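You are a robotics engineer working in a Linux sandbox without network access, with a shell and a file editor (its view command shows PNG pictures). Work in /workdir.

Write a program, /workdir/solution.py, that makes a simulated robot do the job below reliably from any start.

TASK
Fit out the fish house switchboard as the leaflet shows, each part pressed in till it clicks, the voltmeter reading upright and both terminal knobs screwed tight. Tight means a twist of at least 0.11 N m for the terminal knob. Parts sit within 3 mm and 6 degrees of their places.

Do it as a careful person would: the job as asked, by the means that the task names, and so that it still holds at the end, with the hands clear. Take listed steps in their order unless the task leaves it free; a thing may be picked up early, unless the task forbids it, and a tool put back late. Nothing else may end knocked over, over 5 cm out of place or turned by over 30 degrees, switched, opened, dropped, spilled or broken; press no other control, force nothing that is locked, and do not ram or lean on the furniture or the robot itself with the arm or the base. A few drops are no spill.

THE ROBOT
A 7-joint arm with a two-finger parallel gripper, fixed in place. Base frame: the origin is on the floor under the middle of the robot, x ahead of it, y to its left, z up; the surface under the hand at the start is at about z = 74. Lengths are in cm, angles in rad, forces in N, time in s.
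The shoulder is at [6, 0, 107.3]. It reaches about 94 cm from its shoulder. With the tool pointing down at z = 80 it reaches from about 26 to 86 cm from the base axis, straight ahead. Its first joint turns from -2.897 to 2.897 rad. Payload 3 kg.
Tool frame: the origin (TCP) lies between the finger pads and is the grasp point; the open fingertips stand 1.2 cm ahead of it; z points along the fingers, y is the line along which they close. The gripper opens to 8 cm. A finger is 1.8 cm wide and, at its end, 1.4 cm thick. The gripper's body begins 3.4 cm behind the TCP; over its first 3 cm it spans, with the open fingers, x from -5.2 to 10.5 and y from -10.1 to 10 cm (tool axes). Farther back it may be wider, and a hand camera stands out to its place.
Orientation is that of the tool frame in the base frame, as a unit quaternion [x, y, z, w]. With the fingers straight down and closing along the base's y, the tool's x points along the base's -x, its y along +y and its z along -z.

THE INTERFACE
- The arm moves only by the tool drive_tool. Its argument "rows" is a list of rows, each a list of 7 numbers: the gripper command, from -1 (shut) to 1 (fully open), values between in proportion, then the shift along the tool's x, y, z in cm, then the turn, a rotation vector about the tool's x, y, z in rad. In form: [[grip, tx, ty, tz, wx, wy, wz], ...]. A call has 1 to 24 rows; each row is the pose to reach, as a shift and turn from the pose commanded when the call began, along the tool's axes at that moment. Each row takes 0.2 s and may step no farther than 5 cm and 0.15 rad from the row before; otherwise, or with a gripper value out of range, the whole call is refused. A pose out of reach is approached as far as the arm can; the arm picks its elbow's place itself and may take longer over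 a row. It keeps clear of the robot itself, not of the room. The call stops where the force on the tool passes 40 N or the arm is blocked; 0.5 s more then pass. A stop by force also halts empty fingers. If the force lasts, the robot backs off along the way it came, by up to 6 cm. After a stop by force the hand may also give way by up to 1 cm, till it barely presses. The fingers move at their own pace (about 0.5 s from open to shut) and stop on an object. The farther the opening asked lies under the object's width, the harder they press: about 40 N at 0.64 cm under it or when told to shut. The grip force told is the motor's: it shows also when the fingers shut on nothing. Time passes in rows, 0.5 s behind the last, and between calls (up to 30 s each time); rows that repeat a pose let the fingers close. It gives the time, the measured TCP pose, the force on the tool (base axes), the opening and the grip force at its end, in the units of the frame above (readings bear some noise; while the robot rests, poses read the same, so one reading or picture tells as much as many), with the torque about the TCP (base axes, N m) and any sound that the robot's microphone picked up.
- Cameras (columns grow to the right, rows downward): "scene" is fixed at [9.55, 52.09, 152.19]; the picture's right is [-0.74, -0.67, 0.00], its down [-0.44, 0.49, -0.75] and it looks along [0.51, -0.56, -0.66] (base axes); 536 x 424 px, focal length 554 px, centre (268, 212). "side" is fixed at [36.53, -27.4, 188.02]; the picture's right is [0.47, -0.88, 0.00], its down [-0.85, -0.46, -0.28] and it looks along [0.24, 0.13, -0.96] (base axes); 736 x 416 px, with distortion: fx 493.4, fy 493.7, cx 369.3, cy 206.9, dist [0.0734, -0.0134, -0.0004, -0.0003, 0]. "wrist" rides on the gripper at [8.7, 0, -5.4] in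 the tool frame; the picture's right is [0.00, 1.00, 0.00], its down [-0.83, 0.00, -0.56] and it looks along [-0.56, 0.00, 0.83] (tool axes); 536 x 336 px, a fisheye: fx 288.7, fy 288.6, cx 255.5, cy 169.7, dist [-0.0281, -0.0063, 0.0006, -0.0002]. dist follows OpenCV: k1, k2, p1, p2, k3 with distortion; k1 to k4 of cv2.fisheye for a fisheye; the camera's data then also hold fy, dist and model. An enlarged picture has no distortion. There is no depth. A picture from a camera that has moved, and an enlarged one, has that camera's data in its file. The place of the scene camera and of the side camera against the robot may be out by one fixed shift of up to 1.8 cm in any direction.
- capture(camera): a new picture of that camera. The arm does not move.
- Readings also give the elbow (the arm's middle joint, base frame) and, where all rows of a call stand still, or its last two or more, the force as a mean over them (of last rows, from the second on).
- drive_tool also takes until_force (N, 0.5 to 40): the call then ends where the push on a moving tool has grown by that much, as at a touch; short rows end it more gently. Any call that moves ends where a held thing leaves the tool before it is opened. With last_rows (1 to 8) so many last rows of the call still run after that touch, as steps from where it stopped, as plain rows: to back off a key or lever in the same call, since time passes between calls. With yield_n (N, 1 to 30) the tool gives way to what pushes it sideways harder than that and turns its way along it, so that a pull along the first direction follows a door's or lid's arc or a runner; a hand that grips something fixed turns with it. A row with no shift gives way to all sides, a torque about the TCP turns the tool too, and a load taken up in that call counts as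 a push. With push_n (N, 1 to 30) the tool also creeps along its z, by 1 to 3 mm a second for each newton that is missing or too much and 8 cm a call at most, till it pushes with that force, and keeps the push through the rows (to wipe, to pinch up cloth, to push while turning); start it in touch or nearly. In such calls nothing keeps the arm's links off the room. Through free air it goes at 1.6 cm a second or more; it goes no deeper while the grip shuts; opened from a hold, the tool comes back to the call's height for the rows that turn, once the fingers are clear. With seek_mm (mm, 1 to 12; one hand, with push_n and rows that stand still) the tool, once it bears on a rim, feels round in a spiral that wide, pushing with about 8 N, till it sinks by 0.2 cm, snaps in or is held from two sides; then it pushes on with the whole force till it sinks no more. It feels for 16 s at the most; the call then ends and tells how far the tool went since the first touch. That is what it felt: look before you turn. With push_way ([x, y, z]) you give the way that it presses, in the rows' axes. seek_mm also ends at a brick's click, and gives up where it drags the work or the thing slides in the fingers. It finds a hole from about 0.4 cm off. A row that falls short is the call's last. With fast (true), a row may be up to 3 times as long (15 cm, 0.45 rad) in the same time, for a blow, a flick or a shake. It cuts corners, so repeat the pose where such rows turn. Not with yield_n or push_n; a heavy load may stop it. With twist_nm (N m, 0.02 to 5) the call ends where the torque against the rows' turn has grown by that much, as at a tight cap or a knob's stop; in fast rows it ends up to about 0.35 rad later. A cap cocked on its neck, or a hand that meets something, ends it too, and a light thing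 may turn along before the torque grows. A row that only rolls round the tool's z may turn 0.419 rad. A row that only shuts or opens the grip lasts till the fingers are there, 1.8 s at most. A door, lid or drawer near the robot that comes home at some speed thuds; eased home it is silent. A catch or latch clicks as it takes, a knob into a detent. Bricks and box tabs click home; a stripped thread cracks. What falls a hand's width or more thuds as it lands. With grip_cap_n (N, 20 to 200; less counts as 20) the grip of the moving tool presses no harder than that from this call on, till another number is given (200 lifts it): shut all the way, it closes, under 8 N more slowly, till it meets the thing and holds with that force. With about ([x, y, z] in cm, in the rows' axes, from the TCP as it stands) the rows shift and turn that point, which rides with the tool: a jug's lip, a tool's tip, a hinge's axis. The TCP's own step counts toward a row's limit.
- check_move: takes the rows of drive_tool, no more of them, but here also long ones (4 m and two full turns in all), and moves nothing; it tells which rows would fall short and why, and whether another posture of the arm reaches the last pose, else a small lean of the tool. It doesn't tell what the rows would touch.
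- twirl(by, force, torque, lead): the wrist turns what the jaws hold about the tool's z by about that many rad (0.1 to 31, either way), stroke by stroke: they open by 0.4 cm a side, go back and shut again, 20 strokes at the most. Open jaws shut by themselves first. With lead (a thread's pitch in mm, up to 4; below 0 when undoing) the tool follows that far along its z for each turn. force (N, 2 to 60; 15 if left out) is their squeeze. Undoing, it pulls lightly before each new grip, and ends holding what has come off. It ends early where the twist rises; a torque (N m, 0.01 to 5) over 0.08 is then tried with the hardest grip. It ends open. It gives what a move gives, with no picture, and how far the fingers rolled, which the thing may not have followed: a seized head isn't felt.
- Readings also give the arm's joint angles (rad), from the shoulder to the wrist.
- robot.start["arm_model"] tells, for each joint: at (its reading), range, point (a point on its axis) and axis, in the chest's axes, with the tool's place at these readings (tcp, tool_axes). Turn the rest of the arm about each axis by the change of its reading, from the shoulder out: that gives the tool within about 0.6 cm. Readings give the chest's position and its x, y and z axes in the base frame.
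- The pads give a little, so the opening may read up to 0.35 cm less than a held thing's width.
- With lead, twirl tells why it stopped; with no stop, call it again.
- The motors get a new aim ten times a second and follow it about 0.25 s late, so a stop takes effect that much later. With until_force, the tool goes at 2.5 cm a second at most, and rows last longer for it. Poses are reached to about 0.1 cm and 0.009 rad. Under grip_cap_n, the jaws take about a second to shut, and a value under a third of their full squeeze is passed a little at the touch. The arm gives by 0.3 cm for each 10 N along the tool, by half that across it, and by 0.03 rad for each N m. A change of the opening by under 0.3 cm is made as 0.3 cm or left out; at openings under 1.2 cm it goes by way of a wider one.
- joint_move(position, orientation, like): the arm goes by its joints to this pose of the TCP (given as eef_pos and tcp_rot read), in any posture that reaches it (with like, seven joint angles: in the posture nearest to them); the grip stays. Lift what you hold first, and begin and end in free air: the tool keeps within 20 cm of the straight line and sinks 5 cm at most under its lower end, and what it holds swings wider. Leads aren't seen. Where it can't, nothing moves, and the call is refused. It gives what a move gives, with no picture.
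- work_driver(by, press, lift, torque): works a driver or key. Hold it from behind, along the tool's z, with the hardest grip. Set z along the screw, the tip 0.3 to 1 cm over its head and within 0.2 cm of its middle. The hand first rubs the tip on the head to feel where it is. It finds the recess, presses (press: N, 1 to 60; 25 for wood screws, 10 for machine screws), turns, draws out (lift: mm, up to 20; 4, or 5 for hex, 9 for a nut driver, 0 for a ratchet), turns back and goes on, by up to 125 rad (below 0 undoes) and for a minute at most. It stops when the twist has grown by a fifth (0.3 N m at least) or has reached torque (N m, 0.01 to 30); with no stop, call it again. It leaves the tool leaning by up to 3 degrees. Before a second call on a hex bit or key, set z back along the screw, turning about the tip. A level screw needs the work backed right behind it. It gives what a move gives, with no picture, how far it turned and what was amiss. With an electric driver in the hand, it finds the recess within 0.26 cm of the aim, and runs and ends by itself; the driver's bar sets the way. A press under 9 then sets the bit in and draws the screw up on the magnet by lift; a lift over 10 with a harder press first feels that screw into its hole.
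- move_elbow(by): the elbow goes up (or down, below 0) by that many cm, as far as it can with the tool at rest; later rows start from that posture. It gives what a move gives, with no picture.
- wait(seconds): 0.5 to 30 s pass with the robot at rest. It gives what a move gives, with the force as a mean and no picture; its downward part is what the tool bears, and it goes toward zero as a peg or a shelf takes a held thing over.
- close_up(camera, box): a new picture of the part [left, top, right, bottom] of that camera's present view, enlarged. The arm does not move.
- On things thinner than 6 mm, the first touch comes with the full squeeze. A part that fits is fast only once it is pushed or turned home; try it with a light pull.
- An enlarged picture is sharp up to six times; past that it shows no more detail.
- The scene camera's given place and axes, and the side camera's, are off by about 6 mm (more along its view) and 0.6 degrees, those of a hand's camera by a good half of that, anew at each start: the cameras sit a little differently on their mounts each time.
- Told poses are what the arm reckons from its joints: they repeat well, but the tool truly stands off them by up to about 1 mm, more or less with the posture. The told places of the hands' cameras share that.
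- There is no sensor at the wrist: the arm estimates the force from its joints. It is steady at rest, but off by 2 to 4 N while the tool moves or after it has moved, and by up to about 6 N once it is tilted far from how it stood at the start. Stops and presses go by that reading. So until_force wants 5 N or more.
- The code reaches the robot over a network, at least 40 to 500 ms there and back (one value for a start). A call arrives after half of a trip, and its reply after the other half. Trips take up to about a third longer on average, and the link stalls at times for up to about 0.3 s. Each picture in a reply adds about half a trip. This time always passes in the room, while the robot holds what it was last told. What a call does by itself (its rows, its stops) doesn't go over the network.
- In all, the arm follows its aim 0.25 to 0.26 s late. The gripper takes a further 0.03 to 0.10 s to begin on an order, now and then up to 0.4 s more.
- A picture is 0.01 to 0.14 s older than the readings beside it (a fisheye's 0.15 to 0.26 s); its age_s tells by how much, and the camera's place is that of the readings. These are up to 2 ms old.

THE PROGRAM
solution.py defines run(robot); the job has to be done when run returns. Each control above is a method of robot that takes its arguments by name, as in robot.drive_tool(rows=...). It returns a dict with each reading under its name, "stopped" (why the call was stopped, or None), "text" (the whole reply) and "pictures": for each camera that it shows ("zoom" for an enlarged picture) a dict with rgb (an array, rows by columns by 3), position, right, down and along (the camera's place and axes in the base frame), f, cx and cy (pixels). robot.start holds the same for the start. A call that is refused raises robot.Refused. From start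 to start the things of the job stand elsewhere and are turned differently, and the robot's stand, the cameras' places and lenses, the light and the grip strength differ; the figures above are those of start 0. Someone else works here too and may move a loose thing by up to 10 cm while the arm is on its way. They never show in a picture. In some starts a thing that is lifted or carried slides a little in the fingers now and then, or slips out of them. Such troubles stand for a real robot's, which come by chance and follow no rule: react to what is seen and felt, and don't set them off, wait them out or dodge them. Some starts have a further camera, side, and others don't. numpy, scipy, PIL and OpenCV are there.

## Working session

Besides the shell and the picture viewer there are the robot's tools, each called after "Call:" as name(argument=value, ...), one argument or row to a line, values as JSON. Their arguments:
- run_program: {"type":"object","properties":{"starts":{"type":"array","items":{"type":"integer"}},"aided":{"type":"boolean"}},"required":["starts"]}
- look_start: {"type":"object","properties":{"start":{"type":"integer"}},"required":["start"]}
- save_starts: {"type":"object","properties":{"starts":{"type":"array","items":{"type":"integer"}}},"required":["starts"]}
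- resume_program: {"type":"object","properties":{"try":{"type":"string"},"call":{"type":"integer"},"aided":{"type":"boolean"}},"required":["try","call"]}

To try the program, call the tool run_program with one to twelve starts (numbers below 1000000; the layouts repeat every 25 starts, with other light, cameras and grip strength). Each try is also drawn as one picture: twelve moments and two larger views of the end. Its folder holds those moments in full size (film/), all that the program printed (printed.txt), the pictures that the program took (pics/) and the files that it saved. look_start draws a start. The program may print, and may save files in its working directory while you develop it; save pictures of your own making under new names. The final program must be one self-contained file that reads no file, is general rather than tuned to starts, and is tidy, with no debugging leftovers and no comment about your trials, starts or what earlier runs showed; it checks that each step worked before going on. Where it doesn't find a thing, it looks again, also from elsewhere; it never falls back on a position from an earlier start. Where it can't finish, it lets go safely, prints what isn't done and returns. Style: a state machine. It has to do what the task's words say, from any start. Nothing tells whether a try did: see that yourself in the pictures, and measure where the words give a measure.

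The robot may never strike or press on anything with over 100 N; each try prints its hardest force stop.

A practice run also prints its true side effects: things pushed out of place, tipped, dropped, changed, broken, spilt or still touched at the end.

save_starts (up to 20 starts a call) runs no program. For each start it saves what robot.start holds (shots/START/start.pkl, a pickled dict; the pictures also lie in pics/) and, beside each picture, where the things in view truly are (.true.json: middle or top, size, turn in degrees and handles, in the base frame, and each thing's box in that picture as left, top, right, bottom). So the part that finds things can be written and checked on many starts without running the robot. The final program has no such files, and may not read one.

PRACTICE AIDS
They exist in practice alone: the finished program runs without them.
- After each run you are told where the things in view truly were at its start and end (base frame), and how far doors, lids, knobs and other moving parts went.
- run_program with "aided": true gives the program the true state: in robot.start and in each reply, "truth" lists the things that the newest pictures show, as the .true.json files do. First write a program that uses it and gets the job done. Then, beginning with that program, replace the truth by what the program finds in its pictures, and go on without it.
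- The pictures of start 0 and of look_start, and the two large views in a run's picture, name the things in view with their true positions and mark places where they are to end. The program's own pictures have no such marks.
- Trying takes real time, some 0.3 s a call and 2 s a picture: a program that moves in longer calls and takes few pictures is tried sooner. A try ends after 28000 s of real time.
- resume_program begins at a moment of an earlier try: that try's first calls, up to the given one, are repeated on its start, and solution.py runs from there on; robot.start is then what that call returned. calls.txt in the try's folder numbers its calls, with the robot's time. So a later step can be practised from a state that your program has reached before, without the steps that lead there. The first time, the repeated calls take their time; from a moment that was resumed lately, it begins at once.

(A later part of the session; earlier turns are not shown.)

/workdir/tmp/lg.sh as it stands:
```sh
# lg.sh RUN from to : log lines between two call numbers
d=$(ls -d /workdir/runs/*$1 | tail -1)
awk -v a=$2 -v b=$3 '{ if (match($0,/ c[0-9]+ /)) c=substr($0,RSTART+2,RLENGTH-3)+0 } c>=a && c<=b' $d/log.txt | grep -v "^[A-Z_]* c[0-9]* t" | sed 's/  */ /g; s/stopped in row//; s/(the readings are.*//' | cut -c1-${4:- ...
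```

```bash
cd /workdir && cat src/c_vision.py src/g_finding.py
```

```text
# ---------------------------------------------------------------- colours

WOOD = np.array([170.0, 128.0, 84.0])

# Clusters of colour, once the bench is balanced to WOOD: the middle and the spread of
# log(red / green), log(green / blue) and log(green).
CLUSTERS = [
    ("wood", (0.27, 0.39, 4.85), (0.04, 0.05, 0.28)),
    ("wood", (0.32, 0.44, 4.45), (0.05, 0.06, 0.25)),
    ("red", (1.25, 0.30, 3.90), (0.28, 0.16, 0.40)),
    ("orange", (0.60, 1.25, 4.65), (0.09, 0.42, 0.45)),
    ("yellow", (0.26, 1.45, 5.00), (0.07, 0.38, 0.35)),
    ("green", (-0.65, 0.72, 4.75), (0.32, 0.20, 0.50)),
    ("blue", (-0.40, -0.44, 4.55), (0.20, 0.15, 0.45)),
    ("dark", (0.10, 0.07, 3.80), (0.08, 0.08, 0.40)),
    ("dark", (0.23, 0.26, 3.60), (0.08, 0.11, 0.35)),
    ("pale", (0.07, 0.08, 5.05), (0.06, 0.07, 0.38)),
    ("pale", (0.16, 0.21, 4.95), (0.05, 0.06, 0.32)),
]
TONES = list(dict.fromkeys(name for name, _, _ in CLUSTERS))

# How well each tone speaks for a paint, from -1 (also for all that are left out) to 1.
SHOWS = {
    "red": {"red": 1, "dark": -0.3, "orange": -0.3},
    "orange": {"orange": 1, "red": 0, "wood": -0.6},
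    "yellow": {"yellow": 1, "wood": -0.6},
    "green": {"green": 1, "dark": -0.2},
    "blue": {"blue": 1, "dark": -0.3},
    "dark": {"dark": 1, "pale": -0.2, "wood": -0.7},
    "ink": {"dark": 1, "pale": -0.5, "wood": -0.2},
    "slit": {"dark": 1, "wood": 0},
    "recess": {"dark": 1, "pale": 0, "blue": 0},
    "grey": {"pale": 1, "dark": 0.5},
    "white": {"pale": 1, "dark": -0.5, "wood": -0.6},
    "clear": {"pale": 1, "dark": 0, "wood": -0.6},
    "ivory": {"pale": 1, "wood": -0.15},
    "slate": {"blue": 1, "pale": 0, "dark": 0},
    "metal": {"pale": 1, "dark": 0.2, "wood": -0.1},
    "chrome": {"pale": 0.3, "dark": 0.2, "wood": 0, "orange": -0.5},
    "brass": {"yellow": 1, "orange": 1, "wood": 0.3, "pale": 0},
    "timber": {"wood": 0},
    "bench": {tone: 0 for tone in TONES} | {"wood": 1, "pale": -1},
    "paper": {tone: 0.3 for tone in TONES} | {"pale": 1, "wood": -1},
    "any": {tone: 0 for tone in TONES},
}
SHOWS |= {colour + " print": {colour: 1, "pale": 0, "dark": 0, "wood": 0} for colour in ("red", "yellow", "blue")}
EVIDENCE = {paint: np.array([tones.get(tone, -1) for tone in TONES], np.float32) for paint, tones in SHOWS.items()}


def tones_of(rgb):
    """Each tone's share of every pixel."""
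    logs = np.log(rgb + 8.0, dtype=np.float32)
    traits = np.stack([logs[..., 0] - logs[..., 1], logs[..., 1] - logs[..., 2], logs[..., 1]], -1)
    shares = np.zeros((*rgb.shape[:-1], len(TONES)), np.float32)
    for tone, middle, spread in CLUSTERS:
        off = (((traits - np.float32(middle)) / np.float32(spread)) ** 2).sum(-1)
        shares[..., TONES.index(tone)] += (1 + off / 12) ** -7.5 / np.prod(spread)
    return shares / (shares.sum(-1, keepdims=True) + 1e-30)


def bench_balance(rgb):
    """The gains that bring the bench in this picture to WOOD."""
    pixels = rgb.reshape(-1, 3)[::7].astype(float) + 1
    warm = pixels[(pixels[:, 0] > 1.35 * pixels[:, 2]) & (pixels[:, 1] > 50)]
    return WOOD / np.median(warm if len(warm) > 100 else pixels, 0)


# ---------------------------------------------------------------- pictures

@dataclass
class Lens:
    """What is learnt about the wrist camera: how it truly sits on its mount, and its colour gains."""
    seating: np.ndarray = field(default_factory=lambda: np.eye(4))
    gains: np.ndarray = field(default_factory=lambda: np.ones(3))


class View:
    """An enlarged wrist picture with its camera."""

    def __init__(self, picture, lens, opening):
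        self.raw, self.lens, self.opening = picture["rgb"], lens, opening
        self.f, self.centre = picture["f"], np.array([picture["cx"], picture["cy"]]) - 0.5
        axes = Rotation.from_matrix(np.c_[picture["right"], picture["down"], picture["along"]]).as_matrix()
        self.told = pose(picture["position"], axes)
        self.tool = self.told @ inverse(CAMERA_MOUNT)
        self.shape = self.raw.shape[:2]

    @property
    def camera(self):
        return self.told @ self.lens.seating

    @property
    def eye(self):
        return self.camera[:3, 3]

    @cached_property
    def balanced(self):
        """The picture with the bench brought to WOOD. Overexposed red is told from the other two colours."""
        rgb = self.raw.astype(np.float32) * np.float32(self.lens.gains)
        likely = rgb[..., 1] * np.clip(rgb[..., 1] / (rgb[..., 2] + 1), 1, 1.45) ** 0.65
        rgb[..., 0] = np.maximum(rgb[..., 0], likely * (self.raw[..., 0] > 246))
        sample = rgb[::8, ::8]
        wood = tones_of(sample)[..., 0] > 0.8
        return rgb * np.float32(np.clip(WOOD[1] / np.median(sample[wood, 1]), 0.7, 1.4) if wood.mean() > 0.25 else 1)

    def colours(self, blur=0.7):
        return cv2.GaussianBlur(self.balanced, (0, 0), blur)

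    def pixels_of(self, seen):
        """Pixels of points that are given in the camera's frame."""
        return seen[..., :2] / np.maximum(seen[..., 2:], 0.5) * self.f + self.centre

    def project(self, points):
        return self.pixels_of(apply(inverse(self.camera), points))

    def on_level(self, pixels, height):
        rays = np.c_[(np.atleast_2d(pixels) - self.centre) / self.f, np.ones(len(np.atleast_2d(pixels)))]
        rays = rays @ self.camera[:3, :3].T
        return self.eye + rays * ((height - self.eye[2]) / np.minimum(rays[:, 2], -1e-3))[:, None]

    def hand(self, grown=0.1):
        return moved(fingers(self.opening, grown), self.tool)

    def shadow_of(self, solids):
        """The pixels that the solids cover."""
        mask = np.zeros(self.shape, np.uint8)
        for solid in solids:
            if not solid.is_print:
                fill(mask, self.project(solid.points), 1)
        return mask > 0

    def open_pixels(self, hidden_by=()):
        """The pixels that show neither the hand nor the given solids."""
        mask = ~self.shadow_of(self.hand(0.4) + list(hidden_by))
        mask[max(0, int(self.centre[1] + 0.68 * self.f)):] = False
        return mask

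    def flatten(self, middle, half, step, hidden_by=()):
        """The colours as they lie on the level plane round a point (rows along y), and where they show."""
        offsets = (np.arange(2 * int(half / step) + 1) - int(half / step)) * step
        points = middle + np.stack([*np.meshgrid(offsets, offsets), np.zeros((len(offsets),) * 2)], -1)
        where = self.project(points).astype(np.float32)
        blur = max(0.5, 0.35 * step * self.f / np.linalg.norm(middle - self.eye))
        rgb = cv2.remap(self.colours(blur), where, None, cv2.INTER_LINEAR)
        return rgb, cv2.remap(self.open_pixels(hidden_by).astype(np.uint8), where, None, cv2.INTER_NEAREST)

    def flat_tones(self, middle, half, step, hidden_by=()):
        rgb, shown = self.flatten(middle, half, step, hidden_by)
        return tones_of(rgb) * shown[..., None]


def fill(canvas, pixels, value):
    corners = cv2.convexHull(np.round(np.clip(pixels, -2e4, 2e4) * 8).astype(np.int32))
    cv2.fillConvexPoly(canvas, corners, value, shift=3)


def back_to_front(solids, eye):
    """The order in which to paint solids that are stacked along their frame's z."""
    order = sorted(range(len(solids)), key=lambda i: -abs(solids[i].middle[2] - eye[2]))
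    return [i for i in order if not solids[i].is_print or solids[i].normals[-1] @ eye > solids[i].offsets[-1]]


# ---------------------------------------------------------------- rough search

@dataclass
class Match:
    score: float
    share: float
    pose: np.ndarray


def search(view, solids, attitudes, middle, reach, step, hidden_by=()):
    """Slides each attitude of a shape over the level plane round a point.

    An attitude is the shape's pose with that point's x and y taken as zero. Returns the best match
    of each, scored by the colours and edges that speak for it and by their share of the whole.
    """
    corners = np.vstack([solid.points for solid in solids])
    starts = np.cumsum([0] + [len(solid.points) for solid in solids])
    under = pose((middle[0], middle[1], 0))
    flat = []
    for attitude in attitudes:
        rays = apply(under @ attitude, corners) - view.eye
        flat.append((view.eye + rays * ((middle[2] - view.eye[2]) / rays[:, 2:]) - middle)[:, :2] / step)
    size, slide = int(np.abs(flat).max()) + 2, int(reach / step)
    rgb, shown = view.flatten(middle, (size + slide + 0.5) * step, step, hidden_by)
    tones, root = tones_of(rgb) * shown[..., None], np.sqrt(rgb + 20)
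    slopes = np.linalg.norm(np.concatenate(np.gradient(root, axis=(0, 1)), 2), axis=2) / root.mean(2)
    edges = 2 * (np.minimum(slopes / 0.05, 1) - 0.35) * cv2.erode(shown, np.ones((3, 3), np.uint8))
    paints = list(dict.fromkeys(solid.paint for solid in solids))
    evidence = [np.ascontiguousarray(tones @ EVIDENCE[paint]) for paint in paints]
    matches = []
    for attitude, pixels in zip(attitudes, flat):
        stencil = np.zeros((2 * size + 1,) * 2, np.uint8)
        for i in back_to_front(solids, apply(inverse(under @ attitude), view.eye)):
            fill(stencil, pixels[starts[i]:starts[i + 1]] + size, paints.index(solids[i].paint) + 1)
        borders = cv2.morphologyEx(stencil, cv2.MORPH_GRADIENT, cv2.getStructuringElement(cv2.MORPH_CROSS, (3, 3))) > 0
        scores, whole = cv2.matchTemplate(edges, borders.astype(np.float32), cv2.TM_CCORR), borders.sum() + 1
        for k, paint in enumerate(paints):
            mask = (stencil == k + 1).astype(np.float32)
            scores += cv2.matchTemplate(evidence[k], mask, cv2.TM_CCORR)
            whole += mask.sum() * EVIDENCE[paint].max()
        _, best, _, where = cv2.minMaxLoc(scores)
        shift = (np.array(where) - len(scores) // 2) * step
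        matches.append(Match(best * step ** 2, best / whole, pose((*shift, 0)) @ under @ attitude))
    return matches


def best_of(matches):
    return max(matches, key=lambda match: match.score)


# ---------------------------------------------------------------- fine fit to edges

def outline(solids, eye, spacing, blockers=()):
    """Points on the edges that show from the eye, with outward normals and the paint inside them."""
    points, normals, owners = [], [], []
    for k, solid in enumerate(solids):
        facing = solid.normals @ eye > solid.offsets
        edges = solid.edges
        edges = edges[:len(edges) * facing[-1]] if solid.is_print else edges[facing[edges[:, 2]] != facing[edges[:, 3]]]
        first, run = solid.points[edges[:, 0]], solid.points[edges[:, 1]] - solid.points[edges[:, 0]]
        lengths = np.linalg.norm(run, axis=1)
        if lengths.sum() < spacing:
            continue
        marks = np.arange(spacing / 2, lengths.sum(), spacing)
        edge = np.searchsorted(np.cumsum(lengths), marks)
        left = np.cumsum(lengths)[edge] - marks
        keep = np.minimum(left, lengths[edge] - left) >= solid.fillet
        edge, left = edge[keep], left[keep]
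        out = unit(np.cross(run[edge], first[edge] - eye))
        out *= np.sign(((first[edge] - solid.middle) * out).sum(1))[:, None]
        corner = sum(np.abs((out * solid.normals[edges[edge, side]]).sum(1)) for side in (2, 3)) - 1
        points.append(first[edge] + run[edge] * (1 - left / lengths[edge])[:, None])
        normals.append(np.c_[out, solid.fillet * corner])
        owners.append(np.full(len(edge), k))
    if not points:
        return np.zeros((0, 3)), np.zeros((0, 3)), np.zeros(0, str)
    points, normals, owners = np.vstack(points), np.vstack(normals), np.concatenate(owners)
    normals, rounding = normals[:, :3], normals[:, 3:]
    everything = list(solids) + list(blockers)
    paints = np.array([solid.paint for solid in solids] + ["any"] * len(blockers) + ["nothing"])
    inside, _ = cast(everything, eye, unit(points - 0.015 * normals - eye))
    outside, behind = cast(everything, eye, unit(points + 0.04 * normals - eye))
    covered = (paints[outside] == "any") & (behind < np.linalg.norm(points - eye, axis=1) + 0.5)
    keep = (inside == owners) & (paints[outside] != paints[owners]) & (paints[owners] != "any") & ~covered
    return (points - normals * rounding)[keep], normals[keep], paints[owners[keep]]


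def find_edges(colours, pixels, normals, paints, reach):
    """For each point, how far along its normal the likeliest edge lies, and how clear it is (0 to 1)."""
    steps = np.arange(-reach - 3, reach + 3.5)
    line = pixels[:, None] + steps[None, :, None] * normals[:, None]
    aside = normals[:, None, ::-1] * (-1.5, 1.5)
    profile = sum(cv2.remap(colours, (line + k * aside).astype(np.float32), None, cv2.INTER_LINEAR,
                            borderMode=cv2.BORDER_REPLICATE) for k in (-1, 0, 1)) / 3
    root = np.sqrt(profile + 20)
    slope = np.linalg.norm(root[:, 2:] - root[:, :-2], axis=2) / root[:, 1:-1].mean(2)
    fits = (tones_of(profile) * np.array([EVIDENCE[paint] for paint in paints])[:, None]).sum(2)
    drop = np.clip(fits[:, :-6] - fits[:, 6:], -0.2, 1)
    before, here, after = slope[:, 1:-3], slope[:, 2:-2], slope[:, 3:-1]
    steps = steps[3:-3]
    merit = np.minimum(here, 0.5) * (0.3 + drop) * np.exp(-0.5 * (steps / reach) ** 2)
    merit *= (here >= before) & (here >= after)
    rows, k = np.arange(len(pixels)), merit.argmax(1)
    a, b, c = before[rows, k], here[rows, k], after[rows, k]
    offsets = steps[k] + np.clip(0.5 * (a - c) / np.minimum(a - 2 * b + c, -1e-6), -0.5, 0.5)
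    return offsets, np.clip((b - 0.015) / 0.06, 0, 1) * (merit[rows, k] > 0)


@dataclass
class Fit:
    values: np.ndarray
    support: float
    length: float
    doubt: np.ndarray


def align(solids, views, place, spread, reach, spacing=0.1, blockers=lambda view: ()):
    """Lays a shape's edges on those of the pictures.

    place(values, view) gives the shape's pose in a view's camera; the values start at zero and are
    expected to stay within their spread. The fit tells what share of the outline found an edge, how
    long that outline is and how uncertain each value remains.
    """
    spread = np.asarray(spread, float)
    values = np.zeros(len(spread))
    pictures = [view.colours() for view in views]
    in_front = [moved(view.hand() + list(blockers(view)), inverse(view.camera)) for view in views]
    support, length, doubt = 0.0, 0.0, spread
    for stage in np.geomspace(reach, 0.04, 3 + int(np.log2(reach / 0.04))):
        slopes, misses, weights, grains = [], [], [], []
        for view, colours, front in zip(views, pictures, in_front):
            seen = place(values, view)
            points, normals, paints = outline(solids, inverse(seen)[:3, 3], spacing, moved(front, inverse(seen)))
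            ahead = apply(seen, points)
            pixels = view.pixels_of(ahead)
            shown = ((pixels > 3) & (pixels < np.array(view.shape[::-1]) - 4)).all(1) & (ahead[:, 2] > 2)
            shown &= ahead[:, 1] < 0.7 * ahead[:, 2]
            if shown.sum() < 3:
                continue
            points, normals, paints, pixels = points[shown], normals[shown], paints[shown], pixels[shown]
            normals = unit(view.pixels_of(apply(seen, points + 0.01 * normals)) - pixels)
            grain = np.median(ahead[shown, 2]) / view.f
            offsets, clearness = find_edges(colours, pixels, normals, paints, max(2, round(stage / grain)))
            shifts = [view.pixels_of(apply(place(values + 1e-5 * one, view), points)) - pixels
                      for one in np.eye(len(values))]
            slopes.append((np.array(shifts) * normals).sum(2).T * grain / 1e-5)
            misses.append(offsets * grain)
            weights.append(clearness)
            grains.append(np.full(len(offsets), max(0.6 * grain, 0.012)))
        if not slopes:
            return Fit(values, 0.0, 0.0, spread)
        slopes, misses, weights, grains = (np.concatenate(part) for part in (slopes, misses, weights, grains))
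        change = np.zeros(len(values))
        for _ in range(6):
            trust = weights * spacing / (2 * grains) ** 2
            trust = trust / (1 + ((misses - slopes @ change) / np.maximum(grains, stage / 3)) ** 2)
            normal = slopes.T @ (slopes * trust[:, None]) + np.diag(spread ** -2)
            change = np.linalg.solve(normal, slopes.T @ (trust * misses) - values / spread ** 2)
        values = values + change
        support = np.mean(weights * (np.abs(misses - slopes @ change) < 2.5 * grains))
        length, doubt = len(misses) * spacing, np.sqrt(np.diag(np.linalg.inv(normal)))
    return Fit(values, support, length, doubt)


def about(guess, middle, values):
    """The guess, shifted and turned about a point of it along the base's axes."""
    pivot = pose(apply(guess, middle))
    return pivot @ nudge(values) @ inverse(pivot) @ guess


def refine(solids, views, guess, spread, reach, middle=(0, 0, 0), **options):
    """The pose near the guess that fits the pictures best, and the fit."""
    fit = align(solids, views, lambda values, view: inverse(view.camera) @ about(guess, middle, values),
                spread, reach, **options)
    return about(guess, middle, fit.values), fit


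def on_a_level(shift, degrees, height=0.03):
    """The spread of a pose that is free only to slide and turn on what it rests on."""
    return [shift, shift, height, 0.002, 0.002, np.radians(degrees)]


# ---------------------------------------------------------------- finding things

def find_board(view, bench):
    """The board's pose in a wide picture, or None."""
    middle = view.on_level(view.centre - (0, 0.1 * view.f), bench + BOARD_HEIGHT)[0]
    attitudes = [pose(middle[2] * Z) @ turn(Z, yaw) for yaw in range(0, 360, 6)]
    match = best_of(search(view, [solid for solid in BOARD if solid.radius > 1], attitudes, middle, 36, 0.6))
    board, fit = refine(BOARD, [view], match.pose, on_a_level(1, 5, 0.5), 1.0, spacing=0.3)
    return board if fit.support > 0.55 and fit.length > 100 else None


def calibrate(lens, room, views, reach, height_spread):
    """Fits the camera's seating and the board's pose together, and tells how well they agree with the pictures."""
    seating, board = lens.seating, room.board
    fit = align(BOARD, views, lambda x, view: inverse(view.told @ seating @ nudge(x[:6])) @ about(board, (0, 0, 0), x[6:]),
                [0.6] * 3 + [0.012] * 3 + on_a_level(1, 3, height_spread), reach, spacing=0.25)
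    lens.seating, room.board = seating @ nudge(fit.values[:6]), about(board, (0, 0, 0), fit.values[6:])
    return fit.support


def find_leaflet(view, room):
    """The leaflet's pose behind the board, or None."""
    attitudes = [pose(room.bench * Z) @ turn(Z, heading(room.board[:3, 0]) + yaw) for yaw in range(-24, 25, 3)]
    match = best_of(search(view, LEAFLET_FOOT, attitudes, room.on_bench(0, 20), 20, 0.6,
                           hidden_by=moved(BOARD, room.board)))
    leaflet, fit = refine(LEAFLET, [view], match.pose, on_a_level(1, 3), 1.0, spacing=0.4)
    return leaflet if fit.support > 0.5 and fit.length > 25 else None


def find_rack(view, room):
    """The likeliest pose of the rack, which is told from the bench only by its six slits; or None."""
    step, middle = 0.15, view.on_level(view.centre, room.bench + RACK_HEIGHT)[0]
    rgb, shown = view.flatten(middle, 30, step, room.fixtures())
    timber = cv2.blur(tones_of(rgb)[..., 0] * shown, (21, 21)) > 0.75
    slits = cv2.morphologyEx(np.log(rgb.sum(2) + 30), cv2.MORPH_BLACKHAT, np.ones((5, 5), np.uint8))
    slits = cv2.dilate(slits, np.ones((3, 3), np.uint8)) * timber
    best = Match(0.08, 0, None)
    for yaw in range(0, 180, 2):
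        marks = apply(turn(Z, yaw), [(x + dx, y, 0) for x, y in RACK_SLOTS for dx in (-0.5, 0, 0.5)])
        scores = np.min([np.roll(slits, -np.round(mark[1::-1] / step).astype(int), (0, 1)) for mark in marks], 0)
        _, score, _, where = cv2.minMaxLoc(cv2.blur(scores, (3, 3)))
        if score > best.score:
            best = Match(score, 0, pose(middle + (*(np.array(where) - len(scores) // 2) * step, 0)) @ turn(Z, yaw))
    return best.pose


def foreign_pixels(view, room):
    """Which pixels look at the bench from near enough, and which of those show something else."""
    pixels = np.indices(view.shape)[::-1].reshape(2, -1).T
    spots = view.on_level(pixels, room.bench)
    near = np.linalg.norm(spots - view.eye, axis=1) < min(55, 2.2 * (view.eye[2] - room.bench))
    within = (np.abs(apply(inverse(room.board), spots)[:, :2]) < BENCH_HALF).all(1)
    looked = (near & within).reshape(view.shape) & view.open_pixels(s for s in room.fixtures() if s.paint != "timber")
    looked = ndimage.binary_erosion(looked, iterations=3)
    return looked, looked & ndimage.binary_opening(tones_of(view.colours())[..., 0] < 0.5, np.ones((3, 3)))


def blobs(view, mask, level):
    """The middle and the radius of each patch of the mask that is large enough for a part."""
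    labels, count = ndimage.label(ndimage.binary_closing(mask, iterations=2))
    found = []
    for label in range(1, count + 1):
        spots = view.on_level(np.argwhere(labels == label)[:, ::-1], level)
        middle = spots.mean(0)
        if len(spots) * (np.linalg.norm(middle - view.eye) / view.f) ** 2 > 0.4:
            found.append((middle, np.linalg.norm(spots - middle, axis=1).max()))
    return found


def in_plain_view(view, middle, radius):
    """Whether a patch is seen steeply enough, with room round it that neither the hand nor the frame cuts off."""
    ring = view.project(middle + (radius + 0.6) * np.array([X, Y, -X, -Y, 0 * X])).astype(int)
    return (angle_between(view.eye - middle, Z) < 46 and ring.min() >= 0 and ring.max() < min(view.shape)
            and ring[-1, 1] > view.centre[1] - 0.7 * view.f and view.open_pixels()[ring[:, 1], ring[:, 0]].all())


def marks_of(kind):
    """Points spread over the dark prints on a part's face."""
    marks = []
    for solid in kind.solids:
        if solid.paint in ("ink", "red print"):
            a, b, c, d = solid.points[4:]
            marks += [a + along * (d - a) + across * (b - a + along * (c - d - b + a))
                      for along in np.linspace(0.1, 0.9, 5) for across in (0.25, 0.5, 0.75)]
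    return np.array(marks)


def turned_to_marks(view, kind, guess):
    """A round part's pose, turned about its axis till its prints lie on the darkest spots."""
    marks = marks_of(kind)
    if not kind.is_round or not len(marks) or angle_between(guess[:3, 2], view.eye - guess[:3, 3]) > 70:
        return guess
    turns = [guess @ turn(Z, yaw) for yaw in range(0, kind.repeat, 2)]
    where = view.project(np.array([apply(turned, marks) for turned in turns])).astype(np.float32)
    return turns[np.log(cv2.remap(view.colours(1.5)[..., 1], where, None, cv2.INTER_LINEAR) + 8).sum(1).argmin()]


def settle(view, kind, guess, spread, reach, others):
    """A part's pose near a guess, and the share of its outline that is found there."""
    for stage in (reach, 0.1):
        guess, fit = refine(kind.solids, [view], turned_to_marks(view, kind, guess), spread, stage,
                            middle=kind.middle, spacing=kind.radius / 20, blockers=lambda _: others)
    return guess, fit.support * min(1, fit.length / (2 * kind.radius))


def rough_matches(view, kind, middle, reach, level, others):
    """The best few matches of each way in which a kind of part can rest on a level near a point."""
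    for rest in kind.rests:
        standing = abs(rest[2, 2]) > 0.9
        attitudes = [pose(level * Z) @ turn(Z, yaw) @ rest for yaw in range(0, (kind.repeat or 1) if standing else 360, 10)]
        centre = view.on_level(view.project(middle), level + 1.3 * apply(rest, kind.middle)[2])[0]
        matches = search(view, kind.solids, attitudes, centre, max(reach, 0.8 * kind.radius),
                         max(0.06, kind.radius / 25), hidden_by=others)
        scores = np.array([match.score for match in matches])
        peaks = np.flatnonzero((scores >= np.roll(scores, 1)) & (scores >= np.roll(scores, -1)))
        yield from (matches[i] for i in peaks[np.argsort(-scores[peaks])][:1 if standing and kind.is_round else 4])


def recognise(view, middle, reach, level, kinds, others):
    """The part that best explains what rests on a level near a point, or None."""
    areas = view.flat_tones(middle, reach + 1, 0.1, others).sum((0, 1)) * 0.1 ** 2
    guesses = [(kind, match) for kind in kinds if areas[TONES.index(kind.colour)] > 0.25
               for match in rough_matches(view, kind, middle, reach, level, others) if match.share > 0.4]
    guesses.sort(key=lambda guess: -guess[1].score)
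    best, best_merit = None, 0
    for kind, match in guesses[:14]:
        if match.score > max(0.2, best_merit):
            found, support = settle(view, kind, match.pose, on_a_level(0.3, 10), 0.25, others)
            if support > 0.55 and match.score * support ** 2 > best_merit:
                best, best_merit = Part(kind, found), match.score * support ** 2
    return best


def centred(held, kind, width):
    """A part's pose in the tool's frame, once the jaws have pushed it to their middle and squared it up."""
    if width is None:
        return held
    across = Y if kind.is_round else max((side * held[:3, axis] for axis in (0, 1) for side in (1, -1)), key=Y.__matmul__)
    middle = apply(held, kind.middle)
    squared = pose(middle) @ nudge(np.r_[0, 0, 0, np.cross(across, Y)]) @ pose(-middle) @ held
    return pose(-middle[1] * Y) @ squared


def seen_in_hand(view, kind, held):
    """The pose of the part that the jaws hold, in the tool's frame, and the share of its outline that is found."""
    to_camera = inverse(view.camera) @ view.tool
    spread = [0.15, 0.05, 0.3, 0.01, 0.06, 0.1 if kind.is_round else 0.01]
    for reach in (0.3, 0.1):
        fit = align(kind.solids, [view], lambda values, _: to_camera @ about(held, kind.middle, values), spread, reach,
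                    spacing=kind.radius / 25)
        held = about(held, kind.middle, fit.values)
    return held, fit.support
```

```bash
cd /workdir && grep -n -B9 "press ->" runs/018_start1/log.txt | sed 's/  */ /g; s/stopped in row//; s/(the readings are.*//' | cut -c1-170 | tail -150 | head -110
```

```text
671- probe -> [0. 0. 0.] height 0.26
672-PRESS c406 t671 cpu47
673- c407 t673 rows 3 at [61.03 -1.39 80.97] err [-0.14 0.02 0.47] 0.1 F [-5.4 -0.2 11.3] w 5.62 
674- c408 t674 rows 2 at [61.03 -1.39 80.96] err [-0.14 0.02 0.81] 0.1 F [-9.2 -1. 20.6] w 5.62 
675- c409 t675 rows 2 at [61.03 -1.39 80.94] err [-0.14 0.02 1.14] 0.2 F [-11.4 -1. 27.7] w 5.62 
676- c410 t676 rows 2 at [60.99 -1.35 80.85] err [-0.18 0.06 1.4 ] 0.1 F [-4.5 -0.1 5.6] w 5.62 snap STOP  2: the force on the tool passed its limit at 42 N 
677: press -> True height over catch -0.15
--
791- board fit [ 0.01 -0.01 -0.01] 0.02 0.95 len 32 [64. 7.98 78.08]
792-INSERT c474 t1060 cpu52
793- c475 t1063 rows 8 at [69.77 19.52 81.79] err [0.01 0.01 0.02] 0.2 F [ 0. -0.6 -0.9] w 3.46 q [-0. 0.7 0.4 1.7 -0.4 0.8 -1.6] dq [-0.4 0.4 -0. ] 
794- probe -> [0. 0. 0.] height 2.12
795-PRESS c475 t1063 cpu52
796- c476 t1066 rows 9 at [69.78 19.54 79.86] err [0.02 0.03 0.54] 0.2 F [-3.2 -3.2 10.5] w 3.46 q [-0. 0.8 0.4 1.7 -0.4 0.7 -1.6] dq [-0.4 0.4 -0. ] 
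797- c477 t1067 rows 2 at [69.78 19.54 79.85] err [0.02 0.03 0.88] 0.2 F [-7.2 -4.2 19. ] w 3.46 
798- c478 t1068 rows 2 at [69.78 19.54 79.85] err [0.02 0.03 1.23] 0.2 F [-9.8 -5.2 24.4] w 3.46 
799- c479 t1069 rows 2 at [69.77 19.5 79.74] err [ 0.01 -0.01 1.47] 0.3 F [-12.3 -6.4 29.6] w 3.46 snap 
800: press -> True height over catch -0.08
--
821- board fit [ 0.04 -0.03 -0.02] 0.01 0.91 len 32 [64.03 7.96 78.08]
822-INSERT c490 t1084 cpu52
823- c491 t1087 rows 8 at [69.8 13.68 81.98] err [ 0.02 -0.03 0.28] 0.3 F [-4.4 -1.4 6.4] w 3.46 q [ 0. 0.7 0.2 1.8 -0.2 0.7 -0.7] dq [-0.2 0.2 -0. ] 
824- probe -> [0. 0. 0.] height 2.38
825-PRESS c491 t1087 cpu52
826- c492 t1090 rows 9 at [69.75 13.7 79.75] err [-0.03 -0.01 0.5 ] 0.4 F [-6.3 -3. 10.7] w 3.46 q [ 0. 0.7 0.2 1.8 -0.2 0.7 -0.7] dq [-0.2 0.2 -0. ] 
827- c493 t1091 rows 2 at [69.75 13.7 79.74] err [-0.03 -0.01 0.84] 0.3 F [-11. -5.2 17.6] w 3.46 
828- c494 t1092 rows 2 at [69.75 13.69 79.72] err [-0.03 -0.02 1.17] 0.4 F [-12.6 -4.6 25. ] w 3.46 
829- c495 t1093 rows 2 at [69.71 13.69 79.65] err [-0.07 -0.02 1.45] 0.4 F [-17.2 -7.3 30.3] w 3.46 snap 
830: press -> True height over catch -0.10
--
851- board fit [ 0.01 -0.05 -0.03] -0.02 0.98 len 22 [63.99 7.94 78.06]
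852-INSERT c506 t1109 cpu53
853- c507 t1111 rows 8 at [69.85 8.11 81.93] err [0.03 0.03 0.28] 0.2 F [-2.9 -1.4 6.2] w 3.46 q [-0. 0.6 0.2 1.8 -0.1 0.7 -0.5] dq [-0.2 0.2 -0. ] 
854- probe -> [0. 0. 0.] height 2.38
855-PRESS c507 t1111 cpu53
856- c508 t1114 rows 9 at [69.83 8.09 79.7 ] err [0.01 0.01 0.5 ] 0.3 F [-5.2 -0.5 10.7] w 3.46 q [-0. 0.7 0.1 1.8 -0.1 0.6 -0.5] dq [-0.1 0.2 -0. ] 
857- c509 t1115 rows 2 at [69.83 8.1 79.69] err [0.01 0.02 0.84] 0.3 F [-9.1 -0.9 18.8] w 3.46 
858- c510 t1116 rows 2 at [69.83 8.11 79.69] err [0.01 0.03 1.19] 0.4 F [-12. -1.4 25. ] w 3.46 
859- c511 t1117 rows 2 at [69.83 8.11 79.73] err [0.01 0.03 1.58] 0.1 F [ 0.8 -1.3 -0.3] w 3.46 STOP  2: the force on the tool passed its limit at 40 N 
860: press -> False height over catch 0.03
--
889-INSERT c527 t1139 cpu54
890- c528 t1142 rows 8 at [69.77 8.05 81.42] err [-0.03 -0.02 -0.17] 0.3 F [-1. -1.5 0.1] w 3.46 q [-0.1 0.7 0.3 1.8 -0.3 0.7 -1.3] dq [-0.3 0.3 -0. ] 
891- probe -> [0. 0. 0.] height 1.93
892-PRESS c528 t1142 cpu54
893- c529 t1144 rows 9 at [69.77 8.04 79.67] err [-0.03 -0.03 0.53] 0.3 F [-6.6 -2.2 15.2] w 3.46 q [-0.1 0.7 0.3 1.8 -0.3 0.6 -1.3] dq [-0.3 0.3 -0. ] 
894- c530 t1145 rows 2 at [69.77 8.04 79.67] err [-0.03 -0.03 0.88] 0.2 F [-11.3 -4.1 21.6] w 3.46 
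895- c531 t1146 rows 2 at [69.77 8.04 79.67] err [-0.03 -0.03 1.23] 0.1 F [-11.8 -3.1 27. ] w 3.46 
896- c532 t1147 rows 2 at [69.77 8.04 79.66] err [-0.03 -0.03 1.57] 0.1 F [-15.2 -3.5 35. ] w 3.46 
897- c533 t1148 rows 2 at [69.78 8.03 79.67] err [-0.02 -0.04 1.93] 0.2 F [-6. -2.2 5.7] w 3.46 STOP  2: the force on the tool passed its limit at 42 N 
898: press -> False height over catch 0.03
--
926- board fit [ 0.03 0.01 -0. ] 0.00 1.00 len 34 [64.02 8. 78.09]
927-INSERT c549 t1170 cpu55
928- c550 t1173 rows 8 at [69.8 8.19 81.85] err [ 0.01 -0.01 0.25] 0.1 F [-4.1 -2. 7.6] w 3.46 q [-0.2 0.7 0.3 1.8 -0.3 0.7 -1.3] dq [-0.3 0.3 -0. ] 
929- probe -> [0. 0. 0.] height 2.35
930-PRESS c550 t1173 cpu55
931- c551 t1175 rows 9 at [69.78 8.2 79.67] err [-0.01 -0. 0.52] 0.2 F [-11.4 -2.5 15.3] w 3.46 q [-0.1 0.7 0.3 1.8 -0.3 0.7 -1.3] dq [-0.3 0.3 -0. ] 
932- c552 t1176 rows 2 at [69.78 8.2 79.66] err [-0.01 -0. 0.86] 0.2 F [-14.1 -2.9 21.4] w 3.46 
933- c553 t1178 rows 2 at [69.78 8.19 79.64] err [-0.01 -0.01 1.19] 0.2 F [-17.8 -3.4 29.3] w 3.46 
934- c554 t1179 rows 2 at [69.79 8.18 79.68] err [ 0. -0.02 1.58] 0.3 F [-8.5 -2.3 7.6] w 3.46 STOP  2: the force on the tool passed its limit at 41 N 
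935: press -> False height over catch 0.03
--
963- board fit [ 0.03 0.01 -0.02] 0.00 0.99 len 35 [64.02 8. 78.07]
964-INSERT c570 t1200 cpu56
965- c571 t1203 rows 8 at [69.84 8.14 81.83] err [ 0.05 -0.03 0.29] 0.3 F [-6.5 -2.2 9. ] w 3.46 q [-0.1 0.7 0.3 1.8 -0.3 0.7 -1.2] dq [-0.3 0.3 -0. ] 
966- probe -> [0. 0. 0.] height 2.39
967-PRESS c571 t1203 cpu56
968- c572 t1206 rows 9 at [69.78 8.16 79.62] err [-0.01 -0.01 0.53] 0.2 F [-13.4 -2.8 17. ] w 3.46 q [-0.1 0.7 0.3 1.8 -0.3 0.7 -1.2] dq [-0.3 0.3 -0. ] 
969- c573 t1207 rows 2 at [69.78 8.16 79.62] err [-0.01 -0.01 0.88] 0.4 F [-16.2 -3.2 22.9] w 3.46 
970- c574 t1208 rows 2 at [69.78 8.16 79.62] err [-0.01 -0.01 1.23] 0.4 F [-19.1 -3.7 29. ] w 3.46 
971- c575 t1209 rows 2 at [69.78 8.15 79.63] err [-0.01 -0.02 1.59] 0.3 F [-7.4 -3. 4.2] w 3.46 STOP  2: the force on the tool passed its limit at 42 N 
972: press -> False height over catch 0.04
--
1001-INSERT c591 t1231 cpu57
1002- c592 t1234 rows 8 at [69.82 8.22 81.88] err [0.02 0.01 0.31] 0.5 F [-5. -0.6 6.8] w 3.46 q [-0.1 0.7 0.3 1.8 -0.3 0.7 -1.2] dq [-0.3 0.3 -0. ] 
1003- c593 t1236 rows 8 at [69.99 8.2 82.08] err [ 0.03 -0.01 0.51] 0.6 F [-6.5 -2.1 12.3] w 3.46 q [-0.1 0.7 0.3 1.8 -0.3 0.7 -1.2] dq [-0.3 0.3 -0. ] 
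1004- c594 t1238 rows 8 at [69.74 8.23 81.5 ] err [ 0.1 0.02 -0.07] 0.5 F [0.6 0.1 0.4] w 3.46 q [-0.1 0.7 0.3 1.8 -0.3 0.7 -1.2] dq [-0.3 0.3 -0. ] 
1005- probe -> [-0.16 -0. 0. ] height 2.03
1006-PRESS c594 t1238 cpu57
1007- c595 t1241 rows 9 at [69.79 8.22 79.66] err [0.15 0.01 0.54] 0.5 F [-5.3 -1.4 11.8] w 3.46 q [-0.1 0.7 0.3 1.8 -0.3 0.7 -1.2] dq [-0.3 0.3 -0. ] 
1008- c596 t1242 rows 2 at [69.79 8.21 79.65] err [0.15 0. 0.88] 0.3 F [-6.8 -2.6 19.6] w 3.46 
1009- c597 t1243 rows 2 at [69.79 8.2 79.63] err [ 0.15 -0.01 1.21] 0.5 F [-10.4 -4.1 25.2] w 3.46 snap 
1010: press -> True height over catch 0.01
--
1069- board fit [-0.04 -0.05 0.01] -0.01 0.94 len 42 [63.95 7.94 78.1 ]
1070-INSERT c632 t1303 cpu60
1071- c633 t1306 rows 8 at [64.09 7.99 81.87] err [0.03 0.02 0.26] 0.2 F [-4.7 -1. 7.6] w 3.46 q [ 0.4 0.5 -0.2 2.1 0.2 0.6 0.8] dq [ 0.2 -0.2 -0. ] 
1072- probe -> [0. 0. 0.] height 2.36
1073-PRESS c633 t1306 cpu60
1074- c634 t1308 rows 9 at [64.03 8.01 79.7 ] err [-0.03 0.04 0.54] 0.3 F [-10.7 -3.5 15.1] w 3.46 q [ 0.3 0.6 -0.2 2.1 0.2 0.5 0.8] dq [ 0.2 -0.2 -0. ] 
1075- c635 t1310 rows 2 at [64.03 8. 79.69] err [-0.03 0.03 0.88] 0.3 F [-14.7 -4.1 24. ] w 3.46 
1076- c636 t1310 rows 2 at [64.04 8. 79.66] err [-0.02 0.03 1.2 ] 0.3 F [-17. -4.4 30. ] w 3.46 
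1077- c637 t1312 rows 2 at [64.04 8.01 79.69] err [-0.02 0.04 1.58] 0.4 F [-13.2 -3.1 18.3] w 3.46 STOP  2: the force on the tool passed its limit at 44 N 
1078: press -> False height over catch 0.03
--
1106- board fit [-0.04 -0.05 -0. ] -0.01 0.94 len 41 [63.95 7.94 78.09]
1107-INSERT c653 t1335 cpu61
1108- c654 t1337 rows 8 at [64.01 8.03 81.83] err [ 0.03 -0.02 0.26] 0.3 F [-5.4 -1.6 8.9] w 3.46 q [ 0.3 0.5 -0.2 2.1 0.2 0.6 0.8] dq [ 0.2 -0.2 -0. ] 
1109- probe -> [0. 0. 0.] height 2.36
1110-PRESS c654 t1337 cpu61
1111- c655 t1340 rows 9 at [63.98 8.06 79.65] err [-0. 0.01 0.53] 0.4 F [-12.7 -2.4 16.2] w 3.42 q [ 0.3 0.6 -0.2 2.1 0.2 0.5 0.8] dq [ 0.2 -0.2 -0. ] 
1112- c656 t1341 rows 2 at [63.98 8.06 79.65] err [-0. 0.01 0.88] 0.4 F [-12.9 -2.1 24.3] w 3.42 
1113- c657 t1342 rows 2 at [63.99 8.05 79.65] err [ 0.01 -0. 1.23] 0.4 F [-21.5 -4.1 32.4] w 3.42 
1114- c658 t1343 rows 2 at [63.99 8.07 79.74] err [0.01 0.02 1.67] 0.3 F [-2.6 -1.3 1.1] w 3.46 STOP  2: the force on the tool passed its limit at 45 N 
1115: press -> False height over catch 0.12
--
1142- in hand [ 0. -0.04 0.05] [ 0.02 0.12 -1.3 ] 0.97
1143- board fit [-0.04 -0.04 -0. ] 0.01 0.77 len 34 [63.95 7.95 78.09]
1144-INSERT c674 t1366 cpu62
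```

```bash
cd /workdir && sh tmp/lg.sh 018_start1 325 362 230; grep -c "" runs/018_start1/log.txt; grep -n "blocked" runs/018_start*/log.txt | cut -c1-400
```

```text
 c325 t542 rows 1 at [58.37 -0.07 81.15] err [-0.04 -0.03 0.42] 0.3 F [-4. 0. 12.4] w 0.4 
 c326 t543 rows 2 at [58.38 -0.05 80.86] err [-0.03 -0.01 0.48] 0.2 F [-3.3 0. 14.2] w 0.4 snap 
 press -> True height over catch -0.37
 c327 t544 rows 1 at [58.37 -0.05 80.86] err [-0.04 -0.01 0. ] 0.3 F [1.8 0.2 1.1] w 0.4 
 c328 t545 rows 1 at [58.37 -0.05 80.86] err [-0.04 -0.01 0. ] 0.3 F [1.4 0. 1.2] w 1.3 
 c329 t546 rows 1 at [58.39 -0.01 83.59] err [-0.02 0.03 0. ] 0.2 F [-0.6 -1.2 1. ] w 1.3 
 >> 5 blue fuse [ 73.96 -13.43 74.13] sl89 y149 -> bench [ 67.03 -36.26 74.09] tilt 0 width 1.88
 c330 t549 rows 13 at [ 73.36 -13.09 80.32] err [ 0.01 -0.03 0.03] 0.2 F [ 1.1 -1.6 0. ] w 3.2 q [ 0.1 0.8 -0.3 1.6 0.3 0.8 -3. ] dq [ 0.3 -0.3 -0. ] 
 c331 look v57 [ 73.96 -13.43 74.13] 2.8596323032349593
 look_again blue fuse [ 73.96 -13.43 74.13] sl89 y149 -> blue fuse [ 74.11 -13.43 74.13] sl89 y149 0.99
 c332 t551 rows 3 at [ 73.49 -13.09 80.32] err [-0.01 -0.03 0.03] 0.3 F [ 0.9 -1.3 0.5] w 3.2 
 c333 t554 rows 5u at [ 73.49 -13.06 75.28] err [-0.01 0. -0.06] 0.3 F [ 0.6 -1. 0.1] w 3.2 
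 c334 t555 rows 2 at [ 73.51 -13.03 75.19] err [0.01 0.03 0.3 ] 0.2 F [-2.3 -0.4 6.6] w 3.2 
 c335 t556 rows 1 at [ 73.51 -13.02 75.19] err [ 0.01 0.04 -0.02] 0.2 F [ 0.3 -0.9 1.5] w 3.2 
 c336 t556 rows 1 at [ 73.51 -13.02 75.2 ] err [ 0.01 0.04 -0.01] 0.3 F [ 0.4 -1.3 1. ] w 1.8 
 c337 t558 rows 2 at [ 73.46 -13.05 80.28] err [-0.04 0.01 -0.06] 0.2 F [0.7 0.3 0.4] w 1.8 
 c338 t560 rows 8 at [ 66.49 -35.41 80.31] err [-0.05 -0.03 -0.02] 0.2 F [ 1.1 -0.5 0.4] w 1.8 q [-0.2 0.9 -0.4 1.6 0.4 0.8 -2.8] dq [ 0.4 -0.4 -0. ] 
 c339 t562 rows 5u at [ 66.56 -35.4 75.38] err [ 0.02 -0.02 0.02] 0.2 F [ 0.6 -1.7 -0.7] w 1.8 
 c340 t564 rows 3 at [ 66.59 -35.38 75.18] err [ 0.05 -0. 0.37] 0.2 F [-2.1 0.2 8.3] w 1.8 
 c341 t565 rows 1 at [ 66.58 -35.37 75.18] err [0.04 0.01 0. ] 0.2 F [ 1.1 -1.6 0.7] w 1.8 
 c342 t566 rows 1 at [ 66.58 -35.37 75.18] err [0.04 0.01 0. ] 0.2 F [ 0.9 -2.1 0.7] w 3.2 
 c343 t566 rows 1 at [ 66.47 -35.36 77.86] err [-0.07 0.02 -0.05] 0.2 F [ 0.4 -0.9 1. ] w 3.2 
 >> 5 blue fuse [ 66.89 -36.01 74.09] sl89 y119 -> rack [ 56.73 -14.79 75.68] tilt 52 width 1.88
 c344 t569 rows 11 at [ 66.45 -35.13 80.5 ] err [ 0.04 -0.01 -0.04] 0.3 F [-3.2 0.4 -0.4] w 3.2 q [ 0.3 1.1 -0.8 1.9 0.5 -0.3 -2.5] dq [ 0.8 -2.5 0.7] 
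 c345 look v58 [ 66.89 -36.01 74.09] 2.8596323032349593
 look_again blue fuse [ 66.89 -36.01 74.09] sl89 y119 -> blue fuse [ 66.92 -36.07 74.1 ] sl89 y117 0.99
 c346 t571 rows 3 at [ 66.44 -35.18 80.51] err [-0.02 -0. -0.03] 0.2 F [-1.4 -0.1 -1.6] w 3.2 
 c347 t573 rows 5u at [ 66.5 -35.13 77.79] err [0.04 0.05 2.23] 0.3 F [-2.8 -0.7 0.5] w 3.2 STOP  4: the arm was blocked (forearm on something outside); the commanded pose is now the measured one
 c348 t574 rows 1 at [ 66.46 -35.19 80.55] err [-0.04 -0.06 0.01] 0.2 F [-2. 1.2 -0.1] w 3.2 
 c349 t576 rows 6 at [ 66.45 -35.15 95.97] err [-0.05 -0.02 -0.03] 0.3 F [-2.2 0.3 0.4] w 7.96 
 UNTANGLE
 c351 t585 rows 20 at [ 64.12 -31.15 95.48] err [-0.03 -0.01 -0.03] 0.2 F [-1.3 -1. -0.3] w 7.96 q [-0.2 0.4 -0.3 2. -0.3 0.4 -2.3] dq [ 0.3 -0.2 0. ] 
 c352 look v59
 c353 look v60 [ 66.78 -35.73 74.89] 3
 recognise at [ 66.78 -35.73 74.89] -> blue fuse [ 66.94 -35.99 74.13] sl89 y117
 >> 5 blue fuse [ 66.94 -35.99 74.13] sl89 y117 -> rack [ 56.73 -14.79 75.68] tilt 52 width 1.88
 c354 t588 rows 6 at [ 66.51 -35.09 80.56] err [0.03 0.01 0.02] 0.2 F [-1.2 1. 0.4] w 3.17 
 c355 look v61 [ 66.94 -35.99 74.13] 2.8596323032349593
 look_again blue fuse [ 66.94 -35.99 74.13] sl89 y117 -> blue fuse [ 66.94 -36.09 74.14] sl89 y118 0.99
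 c356 t589 rows 3 at [ 66.45 -35.18 80.55] err [-0.02 0.02 0.01] 0.2 F [-1.9 1. 0.1] w 3.17 
 c357 t592 rows 5u at [ 66.42 -35.18 75.57] err [-0.05 0.02 -0.03] 0.2 F [-2.9 0.7 -0.2] w 3.17 
 c358 t593 rows 2 at [ 66.47 -35.17 75.44] err [-0. 0.03 0.29] 0.3 F [-3.8 0.5 6.8] w 3.2 
 c359 t594 rows 1 at [ 66.47 -35.17 75.44] err [-0. 0.03 -0.02] 0.2 F [-2.7 -0.1 0.9] w 3.17 
 c360 t595 rows 1 at [ 66.46 -35.17 75.44] err [-0.01 0.03 -0.02] 0.2 F [-2.7 -0.1 0.5] w 1.8 
 c361 t596 rows 2 at [ 66.45 -35.2 80.6 ] err [-0.02 -0. 0.03] 0.3 F [-1.8 0.4 0.4] w 1.8 
 c362 t598 rows 6 at [ 66.42 -35.22 95.97] err [-0.05 -0.02 -0.03] 0.1 F [-2.9 -0.1 0.9] w 1.8 
 UNTANGLE
1276
runs/018_start1/log.txt:566:   c347 t573 rows 5u at [ 66.5  -35.13  77.79] err [0.04 0.05 2.23] 0.3 F [-2.8 -0.7  0.5] w 3.2  STOP stopped in row 4: the arm was blocked (forearm on something outside); the commanded pose is now the measured one
```

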